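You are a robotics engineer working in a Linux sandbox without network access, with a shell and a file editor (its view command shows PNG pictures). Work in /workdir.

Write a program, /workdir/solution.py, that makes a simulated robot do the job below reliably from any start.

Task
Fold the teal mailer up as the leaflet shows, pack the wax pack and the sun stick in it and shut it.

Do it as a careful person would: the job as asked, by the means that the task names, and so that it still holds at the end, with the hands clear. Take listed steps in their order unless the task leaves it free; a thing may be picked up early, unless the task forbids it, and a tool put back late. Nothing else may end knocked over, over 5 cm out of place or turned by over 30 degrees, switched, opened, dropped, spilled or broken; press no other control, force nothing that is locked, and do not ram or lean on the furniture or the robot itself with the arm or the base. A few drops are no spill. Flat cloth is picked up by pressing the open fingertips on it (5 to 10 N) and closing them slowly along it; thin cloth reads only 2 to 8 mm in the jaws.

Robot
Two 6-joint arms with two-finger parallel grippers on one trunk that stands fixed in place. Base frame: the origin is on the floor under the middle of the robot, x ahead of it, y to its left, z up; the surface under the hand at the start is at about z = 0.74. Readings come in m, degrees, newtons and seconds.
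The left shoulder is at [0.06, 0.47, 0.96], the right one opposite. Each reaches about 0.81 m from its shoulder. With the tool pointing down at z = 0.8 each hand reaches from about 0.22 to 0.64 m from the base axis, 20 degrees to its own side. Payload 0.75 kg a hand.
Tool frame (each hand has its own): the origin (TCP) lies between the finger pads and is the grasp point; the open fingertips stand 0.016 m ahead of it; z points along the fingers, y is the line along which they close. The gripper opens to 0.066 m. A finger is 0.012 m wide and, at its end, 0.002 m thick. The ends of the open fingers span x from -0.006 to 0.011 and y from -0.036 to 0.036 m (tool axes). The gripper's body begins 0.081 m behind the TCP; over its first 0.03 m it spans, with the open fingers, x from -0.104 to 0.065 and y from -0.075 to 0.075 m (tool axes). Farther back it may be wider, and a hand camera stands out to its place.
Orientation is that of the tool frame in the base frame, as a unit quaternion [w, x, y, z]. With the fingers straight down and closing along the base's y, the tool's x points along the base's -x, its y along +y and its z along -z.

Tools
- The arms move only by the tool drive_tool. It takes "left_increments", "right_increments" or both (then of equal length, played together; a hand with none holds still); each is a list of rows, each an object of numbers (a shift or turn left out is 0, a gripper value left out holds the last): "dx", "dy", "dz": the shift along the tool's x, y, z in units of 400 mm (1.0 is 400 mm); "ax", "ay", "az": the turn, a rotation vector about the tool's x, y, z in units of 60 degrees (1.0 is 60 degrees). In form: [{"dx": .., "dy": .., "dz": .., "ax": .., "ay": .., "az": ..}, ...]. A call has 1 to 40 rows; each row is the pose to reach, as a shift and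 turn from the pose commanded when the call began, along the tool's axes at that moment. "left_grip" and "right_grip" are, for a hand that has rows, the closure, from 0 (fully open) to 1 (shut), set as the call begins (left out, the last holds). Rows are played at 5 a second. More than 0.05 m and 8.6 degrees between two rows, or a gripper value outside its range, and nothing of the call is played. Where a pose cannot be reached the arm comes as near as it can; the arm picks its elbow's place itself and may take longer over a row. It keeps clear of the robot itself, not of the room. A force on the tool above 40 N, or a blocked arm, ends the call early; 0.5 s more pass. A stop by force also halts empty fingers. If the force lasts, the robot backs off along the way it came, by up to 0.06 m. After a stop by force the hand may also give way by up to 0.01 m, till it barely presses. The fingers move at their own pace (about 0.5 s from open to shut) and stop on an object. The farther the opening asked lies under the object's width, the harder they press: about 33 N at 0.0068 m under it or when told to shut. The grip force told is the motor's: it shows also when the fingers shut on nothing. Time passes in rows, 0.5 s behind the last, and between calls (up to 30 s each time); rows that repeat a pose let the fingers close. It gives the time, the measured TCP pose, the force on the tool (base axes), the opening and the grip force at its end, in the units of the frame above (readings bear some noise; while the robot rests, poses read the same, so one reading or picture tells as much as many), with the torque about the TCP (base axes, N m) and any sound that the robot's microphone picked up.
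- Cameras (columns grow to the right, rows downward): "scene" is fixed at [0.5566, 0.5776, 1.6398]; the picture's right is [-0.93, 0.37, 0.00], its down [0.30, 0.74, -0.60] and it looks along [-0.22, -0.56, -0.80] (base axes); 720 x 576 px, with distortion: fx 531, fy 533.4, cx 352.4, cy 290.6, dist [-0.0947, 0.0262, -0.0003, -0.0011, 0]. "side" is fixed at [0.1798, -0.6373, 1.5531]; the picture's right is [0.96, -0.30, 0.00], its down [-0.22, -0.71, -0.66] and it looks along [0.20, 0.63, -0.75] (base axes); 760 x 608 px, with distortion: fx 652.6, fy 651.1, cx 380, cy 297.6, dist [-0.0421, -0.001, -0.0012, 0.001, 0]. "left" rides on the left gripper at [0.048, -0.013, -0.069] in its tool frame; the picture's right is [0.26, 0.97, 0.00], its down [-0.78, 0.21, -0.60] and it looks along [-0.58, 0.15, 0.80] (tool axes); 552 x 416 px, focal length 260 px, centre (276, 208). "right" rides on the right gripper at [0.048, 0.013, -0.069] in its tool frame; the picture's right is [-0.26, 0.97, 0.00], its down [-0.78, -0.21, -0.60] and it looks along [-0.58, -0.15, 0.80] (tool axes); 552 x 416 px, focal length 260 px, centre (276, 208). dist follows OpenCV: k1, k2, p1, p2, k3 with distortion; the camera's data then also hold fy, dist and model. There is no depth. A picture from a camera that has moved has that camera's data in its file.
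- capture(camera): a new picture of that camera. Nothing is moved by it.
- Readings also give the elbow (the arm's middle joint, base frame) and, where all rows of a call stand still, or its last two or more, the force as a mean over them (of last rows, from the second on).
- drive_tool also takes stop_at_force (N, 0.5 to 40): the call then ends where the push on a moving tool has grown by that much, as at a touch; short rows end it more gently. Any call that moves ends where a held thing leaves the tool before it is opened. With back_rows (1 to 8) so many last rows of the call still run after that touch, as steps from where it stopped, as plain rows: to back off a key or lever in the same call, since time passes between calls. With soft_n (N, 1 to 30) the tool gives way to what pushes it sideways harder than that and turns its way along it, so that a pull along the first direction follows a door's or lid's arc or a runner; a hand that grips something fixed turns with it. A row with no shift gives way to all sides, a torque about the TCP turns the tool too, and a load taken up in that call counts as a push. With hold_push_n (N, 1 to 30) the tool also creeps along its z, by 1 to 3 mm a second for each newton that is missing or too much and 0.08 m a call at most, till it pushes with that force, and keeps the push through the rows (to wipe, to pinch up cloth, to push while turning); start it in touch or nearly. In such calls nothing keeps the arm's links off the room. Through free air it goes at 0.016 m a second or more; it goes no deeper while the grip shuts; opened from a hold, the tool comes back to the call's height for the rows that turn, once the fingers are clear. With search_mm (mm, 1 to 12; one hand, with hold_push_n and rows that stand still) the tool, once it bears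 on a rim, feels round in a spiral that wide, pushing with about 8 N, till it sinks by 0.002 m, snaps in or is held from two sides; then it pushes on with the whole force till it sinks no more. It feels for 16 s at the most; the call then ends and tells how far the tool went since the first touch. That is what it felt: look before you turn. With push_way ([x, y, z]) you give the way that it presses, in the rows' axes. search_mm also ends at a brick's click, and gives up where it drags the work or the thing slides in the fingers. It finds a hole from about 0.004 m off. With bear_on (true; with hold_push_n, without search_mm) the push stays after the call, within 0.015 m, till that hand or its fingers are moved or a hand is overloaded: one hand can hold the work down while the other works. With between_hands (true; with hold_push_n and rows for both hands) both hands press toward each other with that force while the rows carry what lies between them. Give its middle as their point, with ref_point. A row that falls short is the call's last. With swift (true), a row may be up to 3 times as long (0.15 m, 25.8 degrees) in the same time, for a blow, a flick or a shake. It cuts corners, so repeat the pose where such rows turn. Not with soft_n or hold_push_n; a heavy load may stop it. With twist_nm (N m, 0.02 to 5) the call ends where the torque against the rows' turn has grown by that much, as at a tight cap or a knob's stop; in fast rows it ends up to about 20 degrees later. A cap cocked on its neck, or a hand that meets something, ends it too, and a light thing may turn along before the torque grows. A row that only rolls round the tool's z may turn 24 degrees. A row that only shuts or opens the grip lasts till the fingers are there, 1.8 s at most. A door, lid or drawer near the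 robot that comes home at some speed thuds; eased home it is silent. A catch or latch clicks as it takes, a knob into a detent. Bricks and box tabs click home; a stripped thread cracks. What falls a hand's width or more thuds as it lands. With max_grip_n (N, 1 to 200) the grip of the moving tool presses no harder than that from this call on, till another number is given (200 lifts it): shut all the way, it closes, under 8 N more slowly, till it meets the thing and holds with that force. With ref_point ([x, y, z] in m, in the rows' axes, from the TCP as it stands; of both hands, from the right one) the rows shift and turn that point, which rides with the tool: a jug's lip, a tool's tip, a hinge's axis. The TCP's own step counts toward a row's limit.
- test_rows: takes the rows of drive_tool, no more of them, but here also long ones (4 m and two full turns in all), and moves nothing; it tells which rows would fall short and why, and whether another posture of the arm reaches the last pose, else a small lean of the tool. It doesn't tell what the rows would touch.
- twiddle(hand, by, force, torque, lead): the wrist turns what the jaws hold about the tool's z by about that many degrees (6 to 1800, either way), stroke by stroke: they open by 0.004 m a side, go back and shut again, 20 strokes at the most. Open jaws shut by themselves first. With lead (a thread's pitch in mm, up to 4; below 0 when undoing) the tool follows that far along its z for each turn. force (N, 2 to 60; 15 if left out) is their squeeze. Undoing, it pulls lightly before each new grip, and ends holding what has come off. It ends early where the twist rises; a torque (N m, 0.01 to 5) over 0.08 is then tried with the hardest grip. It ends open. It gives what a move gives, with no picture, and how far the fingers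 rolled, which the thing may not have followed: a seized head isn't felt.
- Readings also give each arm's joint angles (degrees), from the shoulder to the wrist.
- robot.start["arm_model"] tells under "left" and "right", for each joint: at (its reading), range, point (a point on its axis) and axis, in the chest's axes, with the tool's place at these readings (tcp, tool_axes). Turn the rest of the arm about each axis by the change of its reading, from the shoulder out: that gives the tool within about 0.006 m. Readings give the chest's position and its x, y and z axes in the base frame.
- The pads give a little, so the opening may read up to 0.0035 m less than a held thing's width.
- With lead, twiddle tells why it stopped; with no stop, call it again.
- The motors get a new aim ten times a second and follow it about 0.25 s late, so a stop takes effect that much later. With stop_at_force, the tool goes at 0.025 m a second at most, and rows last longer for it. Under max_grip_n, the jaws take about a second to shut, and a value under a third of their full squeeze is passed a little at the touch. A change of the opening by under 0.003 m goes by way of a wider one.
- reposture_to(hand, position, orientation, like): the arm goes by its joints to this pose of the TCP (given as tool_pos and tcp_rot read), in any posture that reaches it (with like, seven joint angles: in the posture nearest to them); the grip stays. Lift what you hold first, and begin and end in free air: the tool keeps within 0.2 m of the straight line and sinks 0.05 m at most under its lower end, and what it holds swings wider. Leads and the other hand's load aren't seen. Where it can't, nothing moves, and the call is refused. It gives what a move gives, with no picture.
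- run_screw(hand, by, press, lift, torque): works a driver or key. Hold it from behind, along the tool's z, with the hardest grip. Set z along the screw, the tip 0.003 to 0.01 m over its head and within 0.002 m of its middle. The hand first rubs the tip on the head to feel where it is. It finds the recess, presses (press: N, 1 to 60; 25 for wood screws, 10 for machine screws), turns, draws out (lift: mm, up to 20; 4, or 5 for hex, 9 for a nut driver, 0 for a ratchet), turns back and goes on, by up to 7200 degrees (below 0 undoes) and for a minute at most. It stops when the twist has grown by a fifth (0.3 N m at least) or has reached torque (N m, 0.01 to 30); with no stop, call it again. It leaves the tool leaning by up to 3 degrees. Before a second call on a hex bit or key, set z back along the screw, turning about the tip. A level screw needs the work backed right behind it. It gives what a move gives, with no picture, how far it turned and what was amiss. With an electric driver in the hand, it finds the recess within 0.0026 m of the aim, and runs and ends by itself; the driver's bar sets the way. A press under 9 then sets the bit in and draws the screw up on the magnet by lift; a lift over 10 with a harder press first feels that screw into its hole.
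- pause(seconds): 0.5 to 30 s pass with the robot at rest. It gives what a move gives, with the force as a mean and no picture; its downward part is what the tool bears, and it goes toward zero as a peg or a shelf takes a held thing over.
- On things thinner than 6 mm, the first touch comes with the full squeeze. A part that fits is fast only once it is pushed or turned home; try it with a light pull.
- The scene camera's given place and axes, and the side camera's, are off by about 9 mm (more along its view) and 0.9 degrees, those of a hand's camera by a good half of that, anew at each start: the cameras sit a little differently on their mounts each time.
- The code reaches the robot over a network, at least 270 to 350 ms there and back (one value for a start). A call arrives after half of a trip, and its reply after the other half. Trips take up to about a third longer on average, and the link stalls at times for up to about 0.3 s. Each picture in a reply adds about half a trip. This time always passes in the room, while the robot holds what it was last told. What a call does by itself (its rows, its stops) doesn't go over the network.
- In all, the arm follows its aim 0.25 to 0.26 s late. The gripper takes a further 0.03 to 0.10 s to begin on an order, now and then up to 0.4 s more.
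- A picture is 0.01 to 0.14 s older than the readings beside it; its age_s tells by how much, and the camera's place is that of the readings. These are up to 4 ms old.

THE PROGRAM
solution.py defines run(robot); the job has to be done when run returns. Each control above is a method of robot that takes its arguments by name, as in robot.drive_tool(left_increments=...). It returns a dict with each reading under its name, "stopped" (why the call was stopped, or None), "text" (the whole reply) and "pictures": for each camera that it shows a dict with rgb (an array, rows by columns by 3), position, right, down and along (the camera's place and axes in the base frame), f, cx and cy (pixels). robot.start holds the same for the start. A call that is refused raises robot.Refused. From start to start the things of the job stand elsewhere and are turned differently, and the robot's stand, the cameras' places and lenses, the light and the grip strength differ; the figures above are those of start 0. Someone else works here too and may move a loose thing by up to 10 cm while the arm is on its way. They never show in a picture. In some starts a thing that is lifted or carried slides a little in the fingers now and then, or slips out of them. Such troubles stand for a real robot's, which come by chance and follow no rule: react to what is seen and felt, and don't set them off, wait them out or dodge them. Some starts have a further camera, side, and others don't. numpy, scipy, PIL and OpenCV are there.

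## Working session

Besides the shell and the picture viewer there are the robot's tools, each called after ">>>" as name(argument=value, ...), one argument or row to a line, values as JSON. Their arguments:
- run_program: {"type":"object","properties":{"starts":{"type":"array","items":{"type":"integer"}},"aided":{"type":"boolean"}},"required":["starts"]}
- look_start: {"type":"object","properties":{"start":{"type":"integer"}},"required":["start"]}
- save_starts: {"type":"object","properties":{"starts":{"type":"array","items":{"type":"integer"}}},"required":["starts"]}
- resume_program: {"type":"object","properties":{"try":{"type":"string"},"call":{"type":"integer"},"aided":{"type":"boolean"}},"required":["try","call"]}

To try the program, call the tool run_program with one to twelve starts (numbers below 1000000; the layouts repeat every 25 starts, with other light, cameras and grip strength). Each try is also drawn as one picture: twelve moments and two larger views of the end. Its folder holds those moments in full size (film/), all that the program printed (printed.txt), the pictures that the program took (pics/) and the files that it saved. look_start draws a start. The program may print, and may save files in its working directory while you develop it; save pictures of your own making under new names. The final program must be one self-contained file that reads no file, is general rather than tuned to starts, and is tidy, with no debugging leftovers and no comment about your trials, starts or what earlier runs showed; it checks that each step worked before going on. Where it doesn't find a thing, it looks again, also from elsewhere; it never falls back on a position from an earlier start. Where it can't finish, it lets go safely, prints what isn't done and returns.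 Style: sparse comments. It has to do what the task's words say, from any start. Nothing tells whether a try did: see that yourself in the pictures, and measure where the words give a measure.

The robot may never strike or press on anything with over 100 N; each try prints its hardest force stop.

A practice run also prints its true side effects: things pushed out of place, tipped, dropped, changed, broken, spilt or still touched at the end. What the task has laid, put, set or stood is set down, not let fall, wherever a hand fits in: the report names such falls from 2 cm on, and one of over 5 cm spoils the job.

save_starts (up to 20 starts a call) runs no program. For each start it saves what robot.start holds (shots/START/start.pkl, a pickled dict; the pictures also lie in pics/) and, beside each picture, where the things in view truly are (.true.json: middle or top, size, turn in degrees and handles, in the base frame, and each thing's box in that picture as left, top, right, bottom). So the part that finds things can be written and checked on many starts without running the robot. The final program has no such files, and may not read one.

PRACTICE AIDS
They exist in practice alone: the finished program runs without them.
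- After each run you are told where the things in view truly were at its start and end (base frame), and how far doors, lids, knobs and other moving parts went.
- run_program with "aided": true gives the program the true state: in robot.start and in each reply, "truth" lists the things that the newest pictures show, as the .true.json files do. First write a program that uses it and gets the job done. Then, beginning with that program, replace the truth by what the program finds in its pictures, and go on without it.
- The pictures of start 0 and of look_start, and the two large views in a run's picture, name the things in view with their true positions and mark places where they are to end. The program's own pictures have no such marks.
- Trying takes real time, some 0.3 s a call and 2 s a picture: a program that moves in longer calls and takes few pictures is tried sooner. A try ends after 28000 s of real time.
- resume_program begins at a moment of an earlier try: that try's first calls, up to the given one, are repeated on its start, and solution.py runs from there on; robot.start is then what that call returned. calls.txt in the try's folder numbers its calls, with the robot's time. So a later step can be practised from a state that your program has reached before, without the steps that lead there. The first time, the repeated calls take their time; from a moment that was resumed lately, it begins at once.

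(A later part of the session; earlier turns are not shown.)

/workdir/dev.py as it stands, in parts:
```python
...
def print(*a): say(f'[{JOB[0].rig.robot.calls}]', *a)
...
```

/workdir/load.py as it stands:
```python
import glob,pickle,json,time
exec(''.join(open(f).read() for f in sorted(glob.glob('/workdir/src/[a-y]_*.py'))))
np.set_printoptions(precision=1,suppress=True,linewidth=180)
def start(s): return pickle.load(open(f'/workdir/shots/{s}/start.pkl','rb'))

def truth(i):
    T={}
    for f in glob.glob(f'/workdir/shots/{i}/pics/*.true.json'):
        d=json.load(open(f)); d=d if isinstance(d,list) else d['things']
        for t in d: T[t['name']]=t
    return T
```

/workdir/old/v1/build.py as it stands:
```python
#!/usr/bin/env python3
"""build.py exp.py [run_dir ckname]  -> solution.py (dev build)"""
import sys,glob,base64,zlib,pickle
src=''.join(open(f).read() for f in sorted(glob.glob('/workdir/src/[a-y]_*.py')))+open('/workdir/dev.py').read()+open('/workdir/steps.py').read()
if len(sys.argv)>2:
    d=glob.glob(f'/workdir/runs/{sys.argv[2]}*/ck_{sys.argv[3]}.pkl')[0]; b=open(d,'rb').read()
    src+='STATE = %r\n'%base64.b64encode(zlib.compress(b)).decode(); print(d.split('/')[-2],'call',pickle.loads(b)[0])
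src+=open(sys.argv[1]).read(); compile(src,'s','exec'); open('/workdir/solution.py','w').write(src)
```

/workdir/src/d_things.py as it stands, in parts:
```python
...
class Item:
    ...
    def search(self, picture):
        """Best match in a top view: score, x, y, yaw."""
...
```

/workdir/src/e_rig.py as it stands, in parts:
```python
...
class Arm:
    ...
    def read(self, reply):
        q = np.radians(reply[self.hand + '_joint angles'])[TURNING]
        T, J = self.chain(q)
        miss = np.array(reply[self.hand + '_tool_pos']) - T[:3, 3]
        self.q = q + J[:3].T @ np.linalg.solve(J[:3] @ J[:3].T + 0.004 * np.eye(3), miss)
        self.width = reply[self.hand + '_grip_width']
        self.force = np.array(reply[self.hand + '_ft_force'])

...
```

```bash
cd /workdir; cat > tmp/pr.py <<'E'
import re,sys,glob
for d in sorted(glob.glob(f'/workdir/runs/{sys.argv[1]}*')):
    L=open(d+'/full.txt').read().split('\n'); print(d.split('/')[-1]); cur=[]
    for l in L:
        if l.startswith('== ') and l.split()[1] in '3478': print(' stage',l.split()[1])
        m=re.search(r'prise_up:\d+ (.) tip \[.*?\] miss \[(.*?)\] f \[(.*?)\]',l)
        if m: cur.append((m[1],[float(x) for x in m[2].split()],[float(x) for x in m[3].split()]))
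        elif cur and '|' in l:
            print('  ',cur[0][0],' | '.join(f'{c[1][1]:.1f},{c[1][2]:.1f} f{c[2][1]:.0f},{c[2][2]:.0f}' for c in cur[1:4]),'->',re.sub(r'.*?:\d+','',l.split('|')[0]).strip(), l.split('|| err')[-1][:12]); cur=[]
E
python3 tmp/pr.py 071_start209; python3 tmp/pr.py 071_start224;python3 tmp/pr.py 071_start1; ./lg.py 071_start209 12 12
```

```text
071_start209
 stage 3
   r 0.0,-2.1 f-4,13 | -0.6,-0.1 f19,14 | 6.3,-15.4 f6,-5 ->   -5.4 0.8 -0
   r 3.3,-2.4 f1,14 | -1.3,0.6 f16,12 | 5.9,-15.2 f9,-3 ->   -5.7 0.3 -0
   r 2.8,-2.3 f1,12 | 1.8,0.5 f18,15 | 5.6,-14.6 f8,-5 -> rbe=4  -6.1 0.7 -0
   r 2.3,-2.6 f-0,14 | 4.9,0.7 f23,21 | 5.2,-13.7 f7,-4 ->   -5.7 0.7 0.
   r -0.5,-2.2 f-6,11 | 2.7,0.3 f13,18 | 2.1,-12.9 f7,-4 -> rbe=8  -5.9 0.8 -0
   r 2.6,-2.4 f1,13 | 5.3,0.4 f23,21 | -1.4,-12.7 f6,-3 -> rbe=17  -5.8 0.4 0.
 stage 4
   l 0.8,-1.3 f1,8 | 0.6,0.8 f15,12 | 5.2,-9.1 f7,-4 -> lfe=7  -6.5 0.4 0.
 stage 7
   r 2.4,-2.1 f-2,12 | 6.3,0.1 f21,22 | 1.5,-4.6 f7,-4 -> rt=0 rbe=103  -5.8 0.1 -0
   r 0.9,-2.0 f-3,9 | 1.0,0.4 f15,14 | -1.1,-4.8 f6,-4 -> ri=6  -6.7 0.2 -0
 stage 8
   l 0.9,-1.3 f-1,11 | -2.5,0.6 f13,12 | -0.4,-4.8 f5,-5 -> lt=-0 li=0 lbe=104 lw=1  -6.6 2.3 0.
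   l 1.1,-1.3 f-0,12 | 2.5,0.3 f18,18 | -10.7,-3.8 f-0,-4 ->   -6.6 2.1 0.
   l -0.2,-1.2 f-1,10 | 0.8,0.6 f17,14 | -12.5,-3.9 f1,-4 ->   -6.8 1.9 0.
   l 1.1,-1.4 f-1,7 | -3.4,0.8 f16,11 | -0.7,-4.7 f7,-4 -> lt=1  -6.8 2.2 -0
   l 0.5,-1.1 f-0,14 | -2.5,0.4 f14,10 | 0.5,-4.1 f6,-3 ->   -7.2 2.3 -0
   l 1.5,-1.1 f-2,12 | -2.3,0.4 f12,7 | -1.8,-3.9 f7,-3 -> lt=6 lw=6  -6.5 1.7 -0
071_start224
 stage 3
   r 1.4,-1.7 f3,13 | -1.2,0.6 f15,15 | -21.1,-10.7 f1,-5 -> lfe=-4  -4.3 0.7 -0
   r 2.3,-1.8 f3,11 | -0.4,0.5 f19,14 | -21.6,-11.1 f1,-5 ->   -4.1 1.4 -0
   r 1.9,-1.7 f-2,12 | -0.1,0.4 f18,15 | -21.8,-9.7 f-0,-4 ->   -4.1 0.8 -0
   r 1.7,-1.6 f3,13 | -1.6,0.3 f13,12 | -22.8,-8.2 f1,-4 -> lfe=-5  -4.4 1.7 -0
   r 2.0,-1.9 f3,10 | -0.2,0.7 f15,11 | 6.6,-13.8 f8,-3 ->   -4.2 0.7 -0
   r 2.0,-1.9 f-2,12 | -0.4,0.7 f17,15 | 5.7,-12.6 f8,-2 -> rbe=6  -4.3 0.5 -0
   r 2.4,-1.8 f4,11 | -2.2,0.9 f14,12 | -12.6,-8.6 f3,-4 -> lfe=-4 rbe=23  -3.7 1.3 0.
 stage 4
   l 1.0,-0.9 f-2,10 | -0.2,0.6 f21,11 | -5.4,-2.7 f4,-3 -> lfe=20  -4.8 -0.1 -
 stage 7
   r 1.6,-1.1 f1,9 | -1.8,0.4 f13,11 | -5.6,-2.9 f6,-3 -> li=3 rt=4 rbe=97  -4.8 -0.3 -
 stage 8
   l -1.5,-0.7 f-1,6 | -1.6,0.5 f17,12 | -6.9,-1.2 f5,-3 ->   -4.1 0.3 -0
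071_start108
 stage 3
   l 4.6,-1.5 f4,21 ->   1.5 0.6 0.5
   l 0.8,-0.7 f2,12 | -0.9,0.2 f21,14 | 5.0,-12.6 f11,-4 -> lbe=4  1.0 0.6 0.5
   l 2.6,-0.7 f2,9 | -1.9,0.2 f19,10 | 2.9,-10.7 f8,-3 -> lbe=8  1.2 1.0 0.6
 stage 4
   l 1.3,-0.3 f-2,10 | -1.3,0.4 f15,15 | -2.9,-5.1 f4,-4 -> lfe=15  0.9 0.4 0.4
 stage 7
   r 0.5,-0.9 f-0,12 | -0.3,0.3 f17,9 | -7.8,-3.2 f3,-5 -> rt=3 ri=4  0.9 0.9 -0.
 stage 8
   l -0.0,-0.5 f-1,10 | -1.0,0.3 f17,11 | -8.0,-3.3 f3,-4 -> li=3 lbe=111  0.6 0.4 -0.
071_start117
 stage 3
   l -0.6,-1.8 f-2,12 | -0.9,0.1 f19,12 | 4.4,-10.7 f10,-3 -> lbe=6  0.0 1.4 -0.
   l -1.0,-2.0 f0,10 | -1.5,0.4 f16,11 | -11.7,-6.3 f3,-4 -> lbe=27  0.0 1.3 -0.
 stage 4
   l 1.0,-2.1 f-1,9 | -1.3,0.4 f19,10 | 2.1,-6.2 f9,-3 -> lfe=9 ri=-4  -0.1 0.4 -0
 stage 7
   r -1.3,-1.1 f2,12 | -1.1,0.3 f17,14 | -9.0,-3.0 f3,-5 -> li=-6 ri=8 rbe=95  -0.2 0.5 0.
 stage 8
   l -0.2,-2.3 f0,10 | 0.8,0.6 f19,17 | -6.3,-2.7 f5,-5 -> lt=3 li=9  -0.1 1.6 -0
071_start209 =12[853] · @404,-19,3 E-7.5,2.2,-0.4 · F=85 B=91 Lid=92 Tk=88 E-7.9,0.4,0.0 · E-7.7,2.1,-0.2 · E-7.7,-0.1,0.1 · E-8.0,1.2,-0.1 · E-7.6,0.2,0.1 · E-7.7,1.4,-0.2 · E-7.3,0.6,-0.3 · E-7.8,2.1,-0.5 · @404,-22,2 E-7.4,0.7,-0.4 [975] Not done: shutting the lid
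```

```bash
cd /workdir; python3 - <<'E'
import pickle,glob
for d in sorted(glob.glob('/workdir/runs/066_*'))+['/workdir/runs/071_start224','/workdir/runs/071_start209']:
    L=[r for r in pickle.load(open(d+'/obs.pkl','rb')) if r['kind']=='observe' and r['tag'].startswith('shut_lid') and r['worked']]
    print(d[-3:],[(r['call'],round(r['after'][1]['back']),round(r['after'][1]['lid'])) for r in L])
E
python3 vis.py 071_start209 975; cp tmp/m.png tmp/a.png;  python3 - <<'E'
import glob,cv2,numpy as np
T=[]
for r in ('206','219'):
    for f in sorted(glob.glob(f'/workdir/runs/071_start{r}/pics/*.png'),key=lambda f:int(f.split('/')[-1].split('_')[0]))[:8]:
        n=f.split('/')[-1]
        if n=='000_scene.png' or not n.startswith('000'):
            im=cv2.resize(cv2.imread(f),(400,300),interpolation=cv2.INTER_AREA); cv2.putText(im,n,(2,12),0,0.45,(0,255,255),1); T.append(im)
    T=T[:len(T)//4*4]
cv2.imwrite('/workdir/tmp/m.png',np.vstack([cv2.imread('/workdir/tmp/a.png')]+[np.hstack(T[i:i+4]) for i in range(0,len(T),4)]))
E
python3 - <<'E'
import pickle,numpy as np
for s in range(25):
    p=pickle.load(open(f'/workdir/shots/{s}/start.pkl','rb'))['pictures']
    print(s,np.round(p['scene']['position'],2),np.round(p['side']['position'],2),end='; ')
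E
```

```text
101 []
102 [(652, 91, 89)]
104 [(716, 91, 90)]
105 [(651, 91, 89)]
107 [(624, 91, 90)]
108 [(725, 91, 89)]
110 [(675, 91, 90)]
111 [(715, 91, 90)]
113 [(651, 91, 90)]
114 [(619, 91, 88)]
115 [(690, 91, 90)]
116 [(665, 91, 88)]
224 [(724, 91, 87)]
209 [(885, 90, 85), (908, 90, 86), (929, 89, 86), (952, 89, 86), (975, 89, 86)]
975 0.51 shut_lid -7.4 0.0 -0.3 lt84(94) rt88(94) lo82(90) ri92(85)
071_start209 1 fits 13.1 s each; quality [0.51]
0 [0.56 0.58 1.64] [ 0.18 -0.64  1.55]; 1 [0.15 1.   1.58] [-0.04  1.73  2.07]; 2 [ 0.18 -0.67  1.34] [ 0.01 -1.29  1.73]; 3 [0.21 0.51 1.53] [ 0.32 -0.68  1.53]; 4 [ 0.12 -0.72  1.4 ] [0.65 0.63 1.4 ]; 5 [ 0.12 -0.73  1.38] [0.66 0.47 1.63]; 6 [0.16 0.85 1.8 ] [0.71 0.59 1.52]; 7 [0.35 0.76 1.83] [-0.07 -1.01  2.14]; 8 [0.03 0.69 1.67] [-0.31  1.06  2.22]; 9 [0.25 1.05 1.55] [-0.17 -0.36  1.43]; 10 [ 0.28 -0.69  1.43] [0.71 0.5  1.6 ]; 11 [0.22 0.64 1.39] [ 0.53 -0.71  1.39]; 12 [0.14 0.75 1.34] [-0.05  1.38  1.7 ]; 13 [ 0.26 -0.63  1.46] [0.73 0.43 1.56]; 14 [ 0.17 -0.73  1.35] [-0.17  0.42  1.35]; 15 [ 0.21 -0.64  1.48] [ 0.82 -0.8   1.76]; 16 [ 0.38 -0.64  1.54] [0.2  0.6  1.54]; 17 [ 0.06 -0.97  1.68] [-0.47  0.75  2.16]; 18 [0.75 0.48 1.48] [-0.12 -0.53  1.9 ]; 19 [ 0.26 -0.56  1.61] [ 0.84 -0.34  1.61]; 20 [0.14 0.72 1.33] [-0.06  1.35  1.69]; 21 [ 0.61 -1.05  1.41] [-0.43  0.93  1.93]; 22 [ 0.12 -0.87  1.72] [0.77 0.49 1.48]; 23 [0.78 0.48 1.58] [0.13 0.56 1.58]; 24 [ 0.17 -1.06  1.58] [-0.43  0.55  2.26]; 
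```

View /workdir/tmp/m.png

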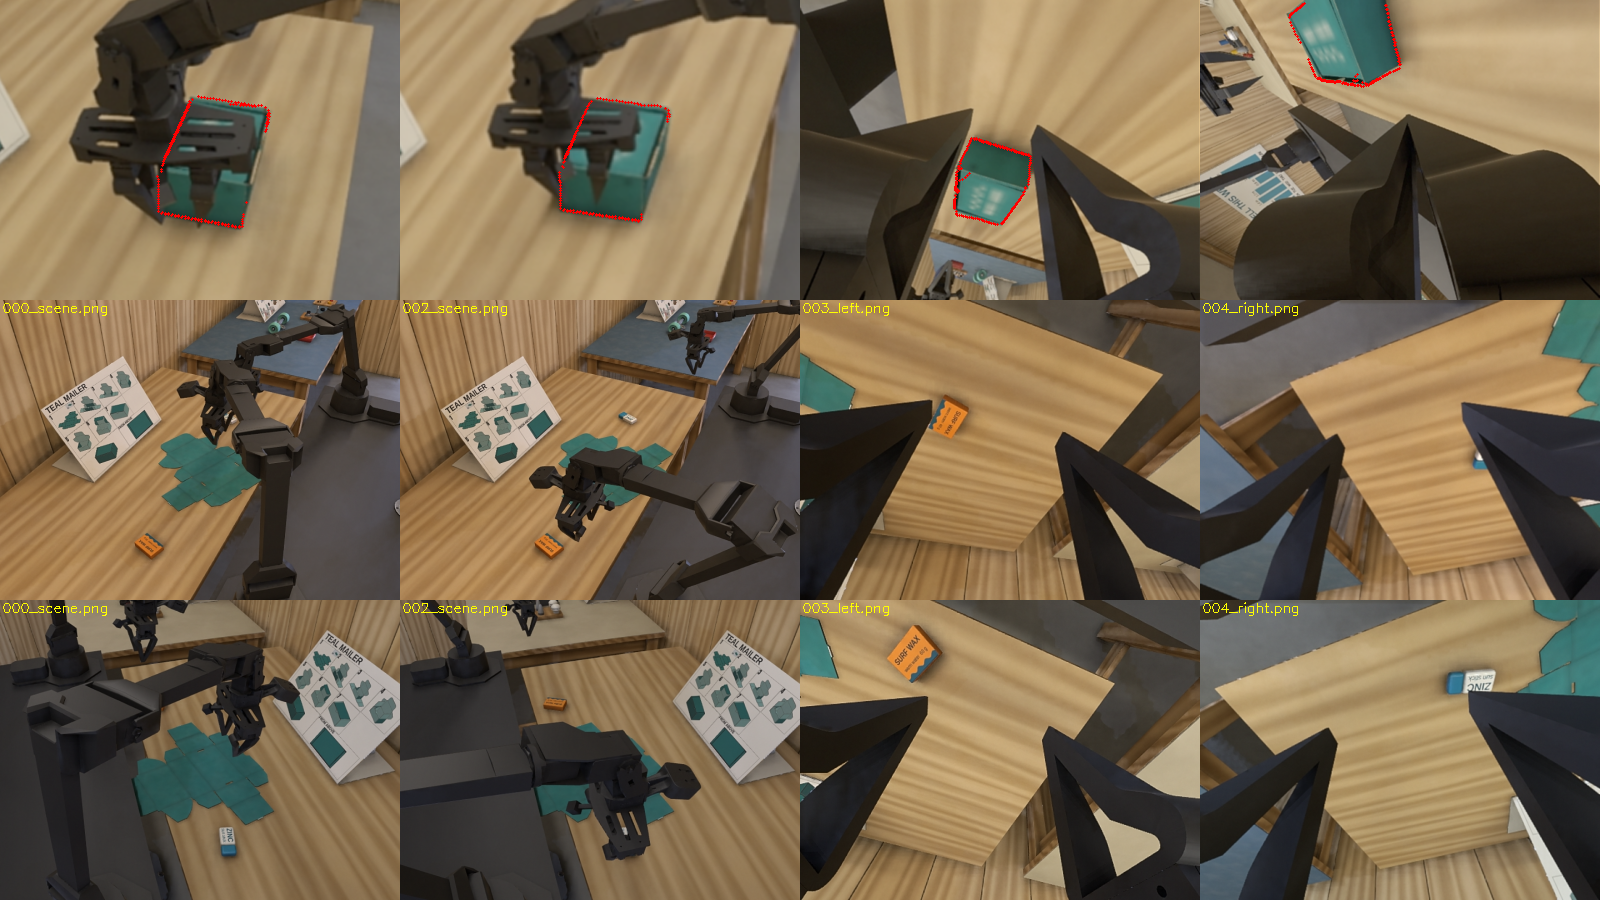

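```bash
cd /workdir && ls && wc -l src/* && cat build.py && diff <(./build.py final >/dev/null 2>&1; cat solution.py) old/final_a.py
```

```text
build.py
clear.py
dev.py
dry.py
ik.py
lg.py
lg.sh
load.py
log.pkl
mm.py
mm.sh
montage.py
old
pics
plot.py
runs
shots
smoke.py
solution.py
src
start0
tmp
vis.py
vis2.py
x1.py
x2.py
x3.py
   98 src/a_math.py
   93 src/b_card.py
  172 src/c_sight.py
   99 src/d_things.py
  130 src/d_zmailer.py
  276 src/e_rig.py
  212 src/f_job.py
  226 src/g_walls.py
  189 src/h_sides.py
  134 src/i_items.py
  131 src/j_lid.py
   28 src/z_run.py
 1788 total
#!/usr/bin/env python3
"""build.py final | build.py 'python settings' [run_prefix index] -> solution.py"""
import sys,glob,base64,zlib,pickle
src=''.join(open(f).read() for f in sorted(glob.glob('/workdir/src/[a-z]_*.py')))
if sys.argv[1]!='final':
    src+=open('/workdir/dev.py').read()
    if len(sys.argv)>2:
        d=glob.glob(f'/workdir/runs/{sys.argv[2]}*/ck_{sys.argv[3]}.pkl')[0]; b=open(d,'rb').read()
        src+='STATE = %r\n'%base64.b64encode(zlib.compress(b)).decode(); print(d.split('/')[-2],'call',pickle.loads(b)['calls'])
    src+=(open(sys.argv[1]).read() if sys.argv[1].endswith('.py') else sys.argv[1])+'\n'
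compile(src,'s','exec'); open('/workdir/solution.py','w').write(src)
1161,1163c1161
<     """Feels for the table, pushes on the edge of a flat flap, leads it up round its hinge and lets it go."""
<     table = 0
< 
---
>     """Pushes on the edge of a flat flap, leads it up round its hinge and lets it go."""
1165c1163
<         return hand.at((x, hinge + r, table + z), PRISING, FINGER, (0, -inward, -down))
---
>         return hand.at((x, hinge + r, z), PRISING, FINGER, (0, -inward, -down))
1170,1172c1168
<     hand.go(spot(length + 5, 0.5), spot(length + 5, 0, 0, 6), speed=15, hold=1)
<     table = hand.rig.miss(hand.name)[2] / MM
<     hand.go(spot(length + 5, 0, 0, 6), spot(length, 0, 12, 6), speed=15, hold=1)
---
>     hand.go(spot(length + 5, 0.5), spot(length + 5, 0, 0, 6), spot(length, 0, 12, 6), speed=15, hold=1)
1560c1556
<     if np.abs(hand.arm.width - item.size[1:]).min() > 5 * MM:
---
>     if abs(hand.arm.width - item.size[1]) > 5 * MM:
1622c1618
<     release(job, hand, hand.arm.width / MM + 5.5)
---
>     release(job, hand, item.size[1] / MM + 4)
```

```bash
cd /workdir && cat src/g_walls.py src/f_job.py
```

```text
PRESSING = (-100, 40, 0)
BRACING = (-90, 40, 0)
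EDGEWISE = (-90, 45, -90)
PRISING = (-90, 15, -90)
INSIDE = (0, 10, 180)
OPEN = FULL_WIDTH / MM
FINGER = OPEN / 2
WORK_X = 410
WALLS = {1: 'back', -1: 'front'}
BLANK_MIDDLE = np.array([40.0, 0, 0]) * MM


def moment(angle, length):
    """About what it takes (N mm) to bend a crease of this length so far."""
    return length * 0.0095 * (10 + min(angle, 18 + 0.4 * angle))


def press_down(hand, x, y, force, angles, high):
    hand.go(hand.at((x, y, high), angles), hand.at((x, y, 9), angles), speed=120)
    hand.go(hand.at((x, y, 5), angles), hand.at((x, y, 5), angles, push=-force * UP), speed=30)


def press_spots(job):
    """Points well within the flaps that still lie flat; these slide with a finger, as the floor does not."""
    raised = [hinge for hinge in HINGES if job.folds[hinge] > 12]
    flat = [i for i, name in enumerate(PANELS) if i and not any(hangs_on(name, hinge) for hinge in raised)]
    P = np.mgrid[-96:260:12, -204:205:12, 0:1].reshape(3, -1).T * MM
    if 'back' in raised or 'front' in raised:
        P = P[(np.abs(P[:, 1]) > 140 * MM) & (np.abs(P[:, 0]) < 20 * MM)]
    ring = 15 * MM * np.array([(cos(a), sin(a), 0) for a in range(0, 360, 30)])
    return P[np.isin(panel_at(P[:, None] + ring), flat).all(1)]


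def stroke(job, x):
    """Presses both hands on the card and takes it as far as they can toward lying square, `x` ahead of the robot."""
    start, end, yaw = place(job.frame, BLANK_MIDDLE)[:2], BLANK_MIDDLE[:2] + [x * MM, 0], yaw_of(job.frame)
    way = [(*(start + t * (end - start)), yaw) for t in np.linspace(0, 1, 4)]
    way += [(*end, a) for a in np.linspace(yaw, 0, int(abs(yaw) / 10) + 2)[1:]]
    frames = [on_table(*v) @ nudge([*-BLANK_MIDDLE, 0, 0, 0]) for v in way]
    if len(spots := press_spots(job)) < 2:
        raise Trouble('no flap is left to press on')
    X, Y, _ = np.transpose([place(frame, spots) for frame in frames]) / MM
    ahead = (X > 300) & (X < min(540, job.room(-400, 400) - 70)) & (np.abs(Y) < 230)
    left, right = (ahead & (side * Y > -60) & (np.hypot(X - 60, side * Y - 470) < 610) for side in (1, -1))
    fits = left[:, None] & right & (Y[:, None] - Y > 150)
    reach = np.cumprod(fits, 2).sum(2)
    span = np.hypot(X[:, None, 0] - X[:, 0], Y[:, None, 0] - Y[:, 0])
    pair = np.unravel_index(np.argmax(np.minimum(reach, 14) - np.abs(span - 290) / 60), reach.shape)
    last = min(reach[pair], 14) - 1
    if last < 1:
        raise Trouble('the mailer lies out of reach')

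    def spot(hand, step, z, push=0):
        i = pair[HANDS.index(hand.name)]
        P = np.c_[X[i], hand.side * Y[i], np.full(len(frames), z)]
        along = P[step] - P[max(step - 1, 0)]
        return hand.at(P[step], PRESSING, push=push * (0.35 * along / (np.linalg.norm(along) + 1) - UP), frame=BASE)
    job.together(lambda hand: spot(hand, 0, 60), speed=150)
    job.together(lambda hand: [spot(hand, 0, 10), spot(hand, 0, 5), spot(hand, 0, 5, 10)], speed=60)
    job.together(lambda hand: [spot(hand, step + 1, 5, 10) for step in range(last)], speed=50, hold=1)
    job.together(lambda hand: [spot(hand, last, 7), spot(hand, last, 60)], speed=60)
    job.mailer.frame = frames[last]
    job.together(lambda hand: hand.at((370, 240, 130), PRESSING, frame=BASE), speed=160)
    job.observe()


def square_up(job, x, slack):
    def lies_well():
        dx, dy = job.frame[:2, 3] / MM - [x, 0]
        return abs(dx) < slack and abs(dy) < 25 and abs(yaw_of(job.frame)) < 7
    for _ in range(9):
        if lies_well():
            return
        for hand in job.hands.values():
            hand.aside(PRESSING, jaws=0)
        stroke(job, x)
    raise Trouble('the mailer does not follow the hands')


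def prise_up(hand, x, hinge, length, top):
    """Feels for the table, pushes on the edge of a flat flap, leads it up round its hinge and lets it go."""
    table = 0

    def spot(r, z, inward=0, down=0):
        return hand.at((x, hinge + r, table + z), PRISING, FINGER, (0, -inward, -down))

    def arc(t, r=length, push=0):
        return spot(r * cos(t), 1.3 + r * sin(t), push * cos(t), push * sin(t))
    hand.go(spot(length + 12, 30), spot(length + 7, 7), speed=120, spin=45, within=1.2)
    hand.go(spot(length + 5, 0.5), spot(length + 5, 0, 0, 6), speed=15, hold=1)
    table = hand.rig.miss(hand.name)[2] / MM
    hand.go(spot(length + 5, 0, 0, 6), spot(length, 0, 12, 6), speed=15, hold=1)
    hand.go(*[arc(t, push=12) for t in np.linspace(0, top, 6)], speed=25, hold=1)
    hand.go(arc(top - 2, length + 6), arc(25, length + 22), speed=40)


def beneath(hand, end, t, r, y, angles, below, extra=0):
    """The lower finger beneath the back (end 1) or front wall (end -1), `r` from its foot, raising it by `t` degrees."""
    force = moment(t, 160) / r + extra
    point = end * (49 + r * cos(t) + below * sin(t)), y, max(2.5, 1.3 + r * sin(t) - below * cos(t))
    return hand.at(point, angles, FINGER, (-end * force * sin(t), 0, force * cos(t)))


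def lift_wall(job, hand, end):
    """Bends up the wall's ear, slides a finger under it and lifts the wall off the table."""
    wall, holder = WALLS[end], hand.other
    ear = hand.own(f'{wall} ear')

    def under(t, y, extra=0):
        angles = -90 - end * np.interp(t, (10, 60), (0, 10)), np.interp(t, (10, 50), (58, 64)), -90
        return beneath(hand, end, t, 47, y, angles, 2 + 3 * sin(t), extra)
    if job.folds[ear] < 9:
        press_down(holder, end * 75, 40, 20, (-90 if end > 0 else -105, 40, 0), 40)
        for _ in range(3):
            prise_up(hand, end * 75, 80, 45, 36)
            job.observe({ear: 12})
            if job.folds[ear] > 6.5:
                break
        else:
            raise Trouble(f'the {ear} stayed flat')
        holder.lift(15)
    press_down(holder, -24 if end > 0 else -30, 15, 25, (-88, 27, 0), 20)
    angles = (-90, 58, -90)
    hand.go(hand.at((end * 90, 150, 20), angles, FINGER), hand.at((end * 90, 134, 3), angles, FINGER), spin=45, within=1.2)
    hand.go(hand.at((end * 90, 120, 2), angles, FINGER), under(0, 84), speed=30)
    hand.go(*[under(t, np.interp(t, (5, 25), (84, 70))) for t in (10, 20, 30, 45, 67 + 4 * end)], speed=50)
    hand.go(under(40, 70, -0.5), under(18, 70, -0.5), under(18, 150), speed=80)
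    job.observe({wall: 23})
    holder.lift(15)
    if job.folds[wall] < 13:
        raise Trouble(f'the {wall} wall stayed flat')


def crease_back(job, hand):
    def under(t, y=67, extra=0):
        angles = np.interp(t, (80, 150), (-85, -102)), np.interp(t, (0, 40), (58, 68)), np.interp(t, (10, 90), (-90, 0))
        return beneath(hand, 1, t, np.interp(t, (100, 145), (105, 80)), y, angles, 2, extra)
    low = max(job.folds['back'] - 14, 5)
    hand.go(under(low, 160), under(low), speed=80)
    hand.go(*map(under, np.linspace(low, 138, 9)[1:]), speed=50)
    hand.go(under(147, extra=6), speed=30)
    job.let_set(30)
    hand.go(*map(under, (140, 120, 100, 85, 70, 60)), under(60, 160))


def crease_front(job, hand):
    def arc(t, extra=0):
        along, normal = np.array([-cos(t), 0, sin(t)]), np.array([sin(t), 0, cos(t)])
        point = np.array([-49, -15, 1.3]) + (63 * along - [6, 0, 17] if t < 85 else 47 * along - 5 * normal)
        push = (moment(t, 160) / 50 + extra) * normal - 3 * along * (t < 65)
        return hand.at(point, (0, np.interp(t, (20, 90), (18, 25)), 0), push=push)
    angles = (0, 18, 0)
    hand.aside(angles, jaws=0)
    hand.go(hand.at((-95, 110, 85), angles), hand.at((-114, -15, 65), angles), hand.at((-118, -15, 6), angles), within=1.2)
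    hand.go(*map(arc, (20, 35, 48, 60, 75, 90, 105, 120, 135, 144)), speed=40)
    hand.go(arc(147, 5), speed=30)
    job.let_set(25)
    hand.go(*[arc(t, -2) for t in (135, 115, 95, 75, 66)], hand.at((-90, -15, 90), angles),
            hand.at((-80, 130, 110), angles), speed=80)


def raise_wall(job, end):
    """Stands the back (end 1) or front wall up by folding it right over, so that it springs back to upright."""
    wall = WALLS[end]
    hand = job.right if end > 0 and job.room(-330, -120) > job.room(120, 330) + 20 else job.left
    square_up(job, np.clip(job.room(-110, 110) - 293, 345, 360) if end > 0 else WORK_X, 12)
    hand.other.aside(PRESSING, jaws=0)
    hand.aside(EDGEWISE, jaws=OPEN)
    job.observe()
    if job.folds[wall] < 13:
        lift_wall(job, hand, end)
    hand.other.go(hand.other.at((-5, 143, 40), BRACING), jaws=60)
    press_down(hand.other, -5, 143, 25, BRACING, 20)
    (crease_back if end > 0 else crease_front)(job, hand)
    hand.other.lift(40)
    for each in job.hands.values():
        each.aside()
    job.observe({wall: 85})


def fold_ear(job, hand, end):
    wall = job.folds[WALLS[end]]

    def spot(inside, y, e=0, force=0, r=17):
        t = np.interp(e, (90, 160), (wall, min(wall, 68)))
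        along, normal = np.array([end * cos(t), 0, sin(t)]), np.array([-end * sin(t), 0, cos(t)])
        if end > 0:
            angles = np.interp(e, (0, 45, 90, 140), (-90, -80, -68, -61)), 51, np.interp(e, (30, 90, 130), (-45, -65, -80))
        else:
            angles = np.interp(e, (45, 90, 130, 162), (-82, -84, -92, -106)), 53, np.interp(e, (90, 130), (-28, -20))
        point = np.array([end * 49, y, 1.3]) + r * along + inside * normal
        return hand.at((*point[:2], max(point[2], 16)), angles, 0, force * (cos(e) * normal - [0, sin(e), 0]))

    def arc(e):
        s = np.interp(e, (60, 130), (33, 26))
        return spot(s * sin(e) - 1.3 * cos(e) - 5 * np.tanh(3 * cos(e)), 80 + s * cos(e) + 1.3 * sin(e), e, moment(e, 58) / s)
    hand.go(spot(10, 200, r=70), spot(-22, 150, r=25), spot(-22, 115), spin=45, within=2)
    hand.go(*map(arc, (0, 20, 45, 70, 95, 120, 140, 155, 170 if end > 0 else 163)), speed=40)
    job.let_set(10)
    hand.go(*map(arc, (150, 120, 90)), spot(30, 150, 50, r=25), spot(20, 200, 50, r=90), speed=80)


def unfolded_ears(job, hand):
    return [end for end, wall in WALLS.items() if job.folds[hand.own(f'{wall} ear')] < 65]


def fold_ears(job, hand):
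    square_up(job, WORK_X, 28)
    holder = hand.other
    hand.aside((-90, 51, -45), jaws=0)
    holder.aside(INSIDE, jaws=30)
    job.observe()
    holder.go(holder.at((-10, 120, 90), INSIDE))
    press_down(holder, -14, 34, 22, INSIDE, 80)
    for end in unfolded_ears(job, hand):
        fold_ear(job, hand, end)
        if end < 0:
            break
        job.observe({hand.own('back ear'): 92})
    holder.lift(80)
    holder.go(holder.at((-20, 200, 100), INSIDE))
    for each in job.hands.values():
        each.aside()
    job.observe({hand.own('back ear'): 92, hand.own('front ear'): 86})


BASE = on_table(0, 0, 0)
HAND_CORNERS = np.array([(-110, 22, -90), (-110, -22, -90), (68, 0, -68), (5, 77, -72), (5, -77, -72)]) * MM


def pointing(heading, tilt, roll=0.0):
    """Tool axes: fingers `tilt` degrees off straight down toward `heading`; at roll 0 the jaws are level."""
    return (turn(UP * np.radians(heading)) @ turn([0, -np.radians(tilt), 0])
            @ np.diag([-1.0, 1, -1]) @ turn(UP * np.radians(roll)))


def leaning(forward, inward):
    """Angles of a tool that points down, leans by so much and closes along x."""
    R = aim([np.tan(np.radians(forward)), -np.tan(np.radians(inward)), -1], [1, 0, 0])
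    heading, tilt = np.degrees(np.arctan2(R[1, 2], R[0, 2])), np.degrees(np.arccos(-R[2, 2]))
    return heading, tilt, np.degrees(turn_of(pointing(heading, tilt).T @ R)[2])


class Hand:
    """One arm, addressed in millimetres of the mailer's frame and as if it were the left one."""

    def __init__(self, job, name):
        self.job, self.rig, self.arm = job, job.rig, job.rig.arms[name]
        self.name, self.side = name, SIDES[name]

    @property
    def other(self):
        return self.job.hands[OTHER[self.name]]

    def own(self, panel):
        return f'{self.name} {panel}'

    def at(self, point, angles, finger=0.0, push=NO_PUSH, frame=None, inward=0.0, back=0.0):
        """Pose and push with the fingertip at `point`; `finger` is that tip's distance from the jaws' middle.

        `inward` and `back` lean the tool further, about the fingertip.
        """
        frame, mirror = self.job.frame if frame is None else frame, np.array([1, self.side, 1])
        R = turn(np.radians([self.side * inward, back, 0])) @ pointing(self.side * angles[0], angles[1], self.side * angles[2])
        tip = TIP + [0, self.side * finger * MM, 0]
        return frame @ pose(mirror * point * MM - R @ tip, R), frame[:3, :3] @ (mirror * push)

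    def tip(self):
        return place(inv(self.job.frame) @ self.arm.now, TIP) / MM * [1, self.side, 1]

    def reaches(self, T):
        try:
            self.arm.solve(T, self.arm.aimed)
        except Trouble:
            return False
        return True

    def closure(self, width):
        return {} if width is None else {self.name + '_grip': float(np.clip(1 - width * MM / FULL_WIDTH, 0, 1))}

    def go(self, *way, jaws=None, within=None, **options):
        self.rig.move(**{self.name: list(way)}, **self.closure(jaws), **options)
        if within:
            self.rig.settle(self.name, within=within)

    def grip(self, width, rows=3, **options):
        self.rig.drive({self.name: [self.arm.command] * rows}, **self.closure(width), **options)

    def bear(self, force):
        self.go((self.arm.goal, -force * UP))

    def lift(self, height):
        T = self.arm.goal
        self.go((shifted(T, 2 * MM * UP), NO_PUSH), (shifted(T, height * MM * UP), NO_PUSH), speed=60)

    def aside(self, angles=None, jaws=None):
        """To a place beside the mailer where the wrist is free to swing, and there to these angles."""
        frame = on_table(np.clip(self.job.frame[0, 3], 0.37, 0.42), self.job.frame[1, 3], 0)
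        T, _ = self.at((-20, 240, 130), angles or (0, 0, 0), frame=frame)
        way = [(shifted(self.arm.goal, place(T, TIP) - place(self.arm.goal, TIP)), NO_PUSH)]
        if not self.reaches(way[0][0]):
            way = [(T, NO_PUSH)]
        elif angles:
            way.append((T, NO_PUSH))
        self.go(*way, speed=160, spin=50, swing=True)
        if jaws is not None and abs(jaws * MM - self.arm.width) > 2 * MM:
            self.grip(jaws, rows=1)


class Job:
    def __init__(self, robot):
        self.rig = Rig(robot)
        self.hands = {name: Hand(self, name) for name in HANDS}
        self.left, self.right = self.hands.values()
        self.items = items()
        self.mailer = Mailer(on_table(0.38, 0, 0))
        self.leaflet = np.zeros((0, 2))
        self.pictures = []

    @property
    def frame(self):
        return self.mailer.frame

    @property
    def folds(self):
        return self.mailer.folds

    def together(self, way, **options):
        self.rig.move(*map(way, self.hands.values()), **options)

    def let_set(self, seconds):
        """A crease that is held for a while springs back less."""
        self.rig.robot.pause(seconds=seconds)

    def observe(self, worked=None):
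        """Measures the mailer anew; `worked` names the panels just moved and the angles expected of them."""
        self.pictures = [self.rig.look(name) for name in (*self.rig.fixed, *HANDS)]
        self.mailer.fit(self.pictures, worked or {})

    def room(self, low, high):
        """How far ahead (mm) the leaflet begins between these distances to the left."""
        x, y = self.leaflet.T / MM
        return x[(y > low) & (y < high)].min(initial=800)

    def is_cramped(self, T):
        """Whether a hand at this pose comes near the robot's stand or the leaflet."""
        for x, y, z in place(T, HAND_CORNERS) / MM:
            if (x < 195 and z < 850) or x > self.room(y - 40, y + 40) + 0.3 * (z - TABLE / MM) - 25:
                return True
        return False

    def withdraw(self):
        """Lets go of whatever the hands are at and takes them aside."""
        for hand in sorted(self.hands.values(), key=lambda hand: -hand.tip()[2]):
            try:
                if hand.tip()[1] < 225:
                    hand.bear(0)
                    hand.grip(max(hand.arm.width / MM + 4, 25), max_grip_n=200)
                    T = hand.arm.goal
                    back = shifted(T, -0.07 * T[:3, 2])
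                    hand.go((back, NO_PUSH), (shifted(back, max(0.0, 0.09 - hand.tip()[2] * MM) * UP), NO_PUSH), speed=60)
                hand.aside()
            except Trouble as trouble:
                print(f'withdrawing: {trouble}')
        self.rig.carrying = False
        self.mailer.held.discard('front')

    def attempt(self, what, step, done, tries=5):
        for _ in range(tries):
            if done():
                return True
            try:
                step()
            except Trouble as trouble:
                print(f'{what}: {trouble}')
                self.withdraw()
                self.observe(dict(self.folds))
                for item in self.items:
                    item.find(self.pictures)
        return done()


SURVEY = (((-40, 80, 190), (0, 5, 0)), ((-70, 60, 110), (0, 25, 30)), ((-20, 110, 90), (-90, 15, 0)),
          ((0, 170, 60), (-100, 40, 0)), ((-20, 150, 70), (-100, 45, -80)), ((20, 100, 80), (-125, 30, -70)),
          ((-60, 120, 70), (-80, 15, -100)))


def stand_back(hand):
    return hand.at((270, 430, 230), (0, 0, 0), frame=BASE)


def note_view(rig, picture, coarse):
    """Adds a picture of the flat blank to the calibration."""
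    blank = on_table(*rig.blanks[-1])
    if coarse:
        blank = find_blank([picture], rig.blanks[-1][2])[0]
    seen, weight, count = view_of_blank(picture, blank)
    if count >= 50:
        rig.views.append((picture, len(rig.blanks) - 1, seen, weight))


def survey(job):
    """Learns the errors of arms and cameras from views of the flat blank, and where the leaflet stands."""
    rig = job.rig
    rig.move(*map(stand_back, job.hands.values()), speed=200, spin=40, swing=True, left_grip=0.0, right_grip=0.0)
    pictures = [rig.look(name) for name in rig.fixed]
    blank, match = find_blank(pictures[:1])
    if match < 0.4:
        blank, match = find_blank(pictures + [rig.look(name) for name in HANDS])
    if match < 0.4:
        raise Trouble('the flat mailer is not to be seen')
    rig.views, rig.blanks = [], [np.r_[blank[:2, 3], yaw_of(blank)]]
    for picture in pictures:
        note_view(rig, picture, True)
    above = on_table(np.clip(blank[0, 3], 0.36, 0.39), np.clip(blank[1, 3], -0.05, 0.05), 0)
    for hand in job.hands.values():
        for i, (point, angles) in enumerate(SURVEY):
            hand.go(hand.at(point, angles, frame=above), speed=200, spin=40, hold=1, swing=True)
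            picture = rig.look(hand.name)
            mount = camera_on_hand(picture, hand.arm.mount, hand.arm.width)
            if mount is not None:
                hand.arm.mount_errors.append(mount)
            note_view(rig, picture, i == 0)
            misfits = rig.calibrate()
        hand.go(stand_back(hand), speed=200, spin=40, swing=True)
    blank = on_table(*rig.blanks[0])
    again = rig.look('scene')
    seen, _, count = view_of_blank(again, blank)
    moved = np.linalg.norm((again.pose @ inv(seen) - blank)[:2, 3]) > 6 * MM
    if count < 50 or moved or len(rig.views) < 10 or np.median(misfits) > 5:
        raise Trouble('the views of the flat mailer do not agree')
    job.mailer = Mailer(blank)
    job.leaflet = find_leaflet([rig.posed(view[0]) for view in rig.views])
    job.observe()
    for item in job.items:
        seek(job, item)
```

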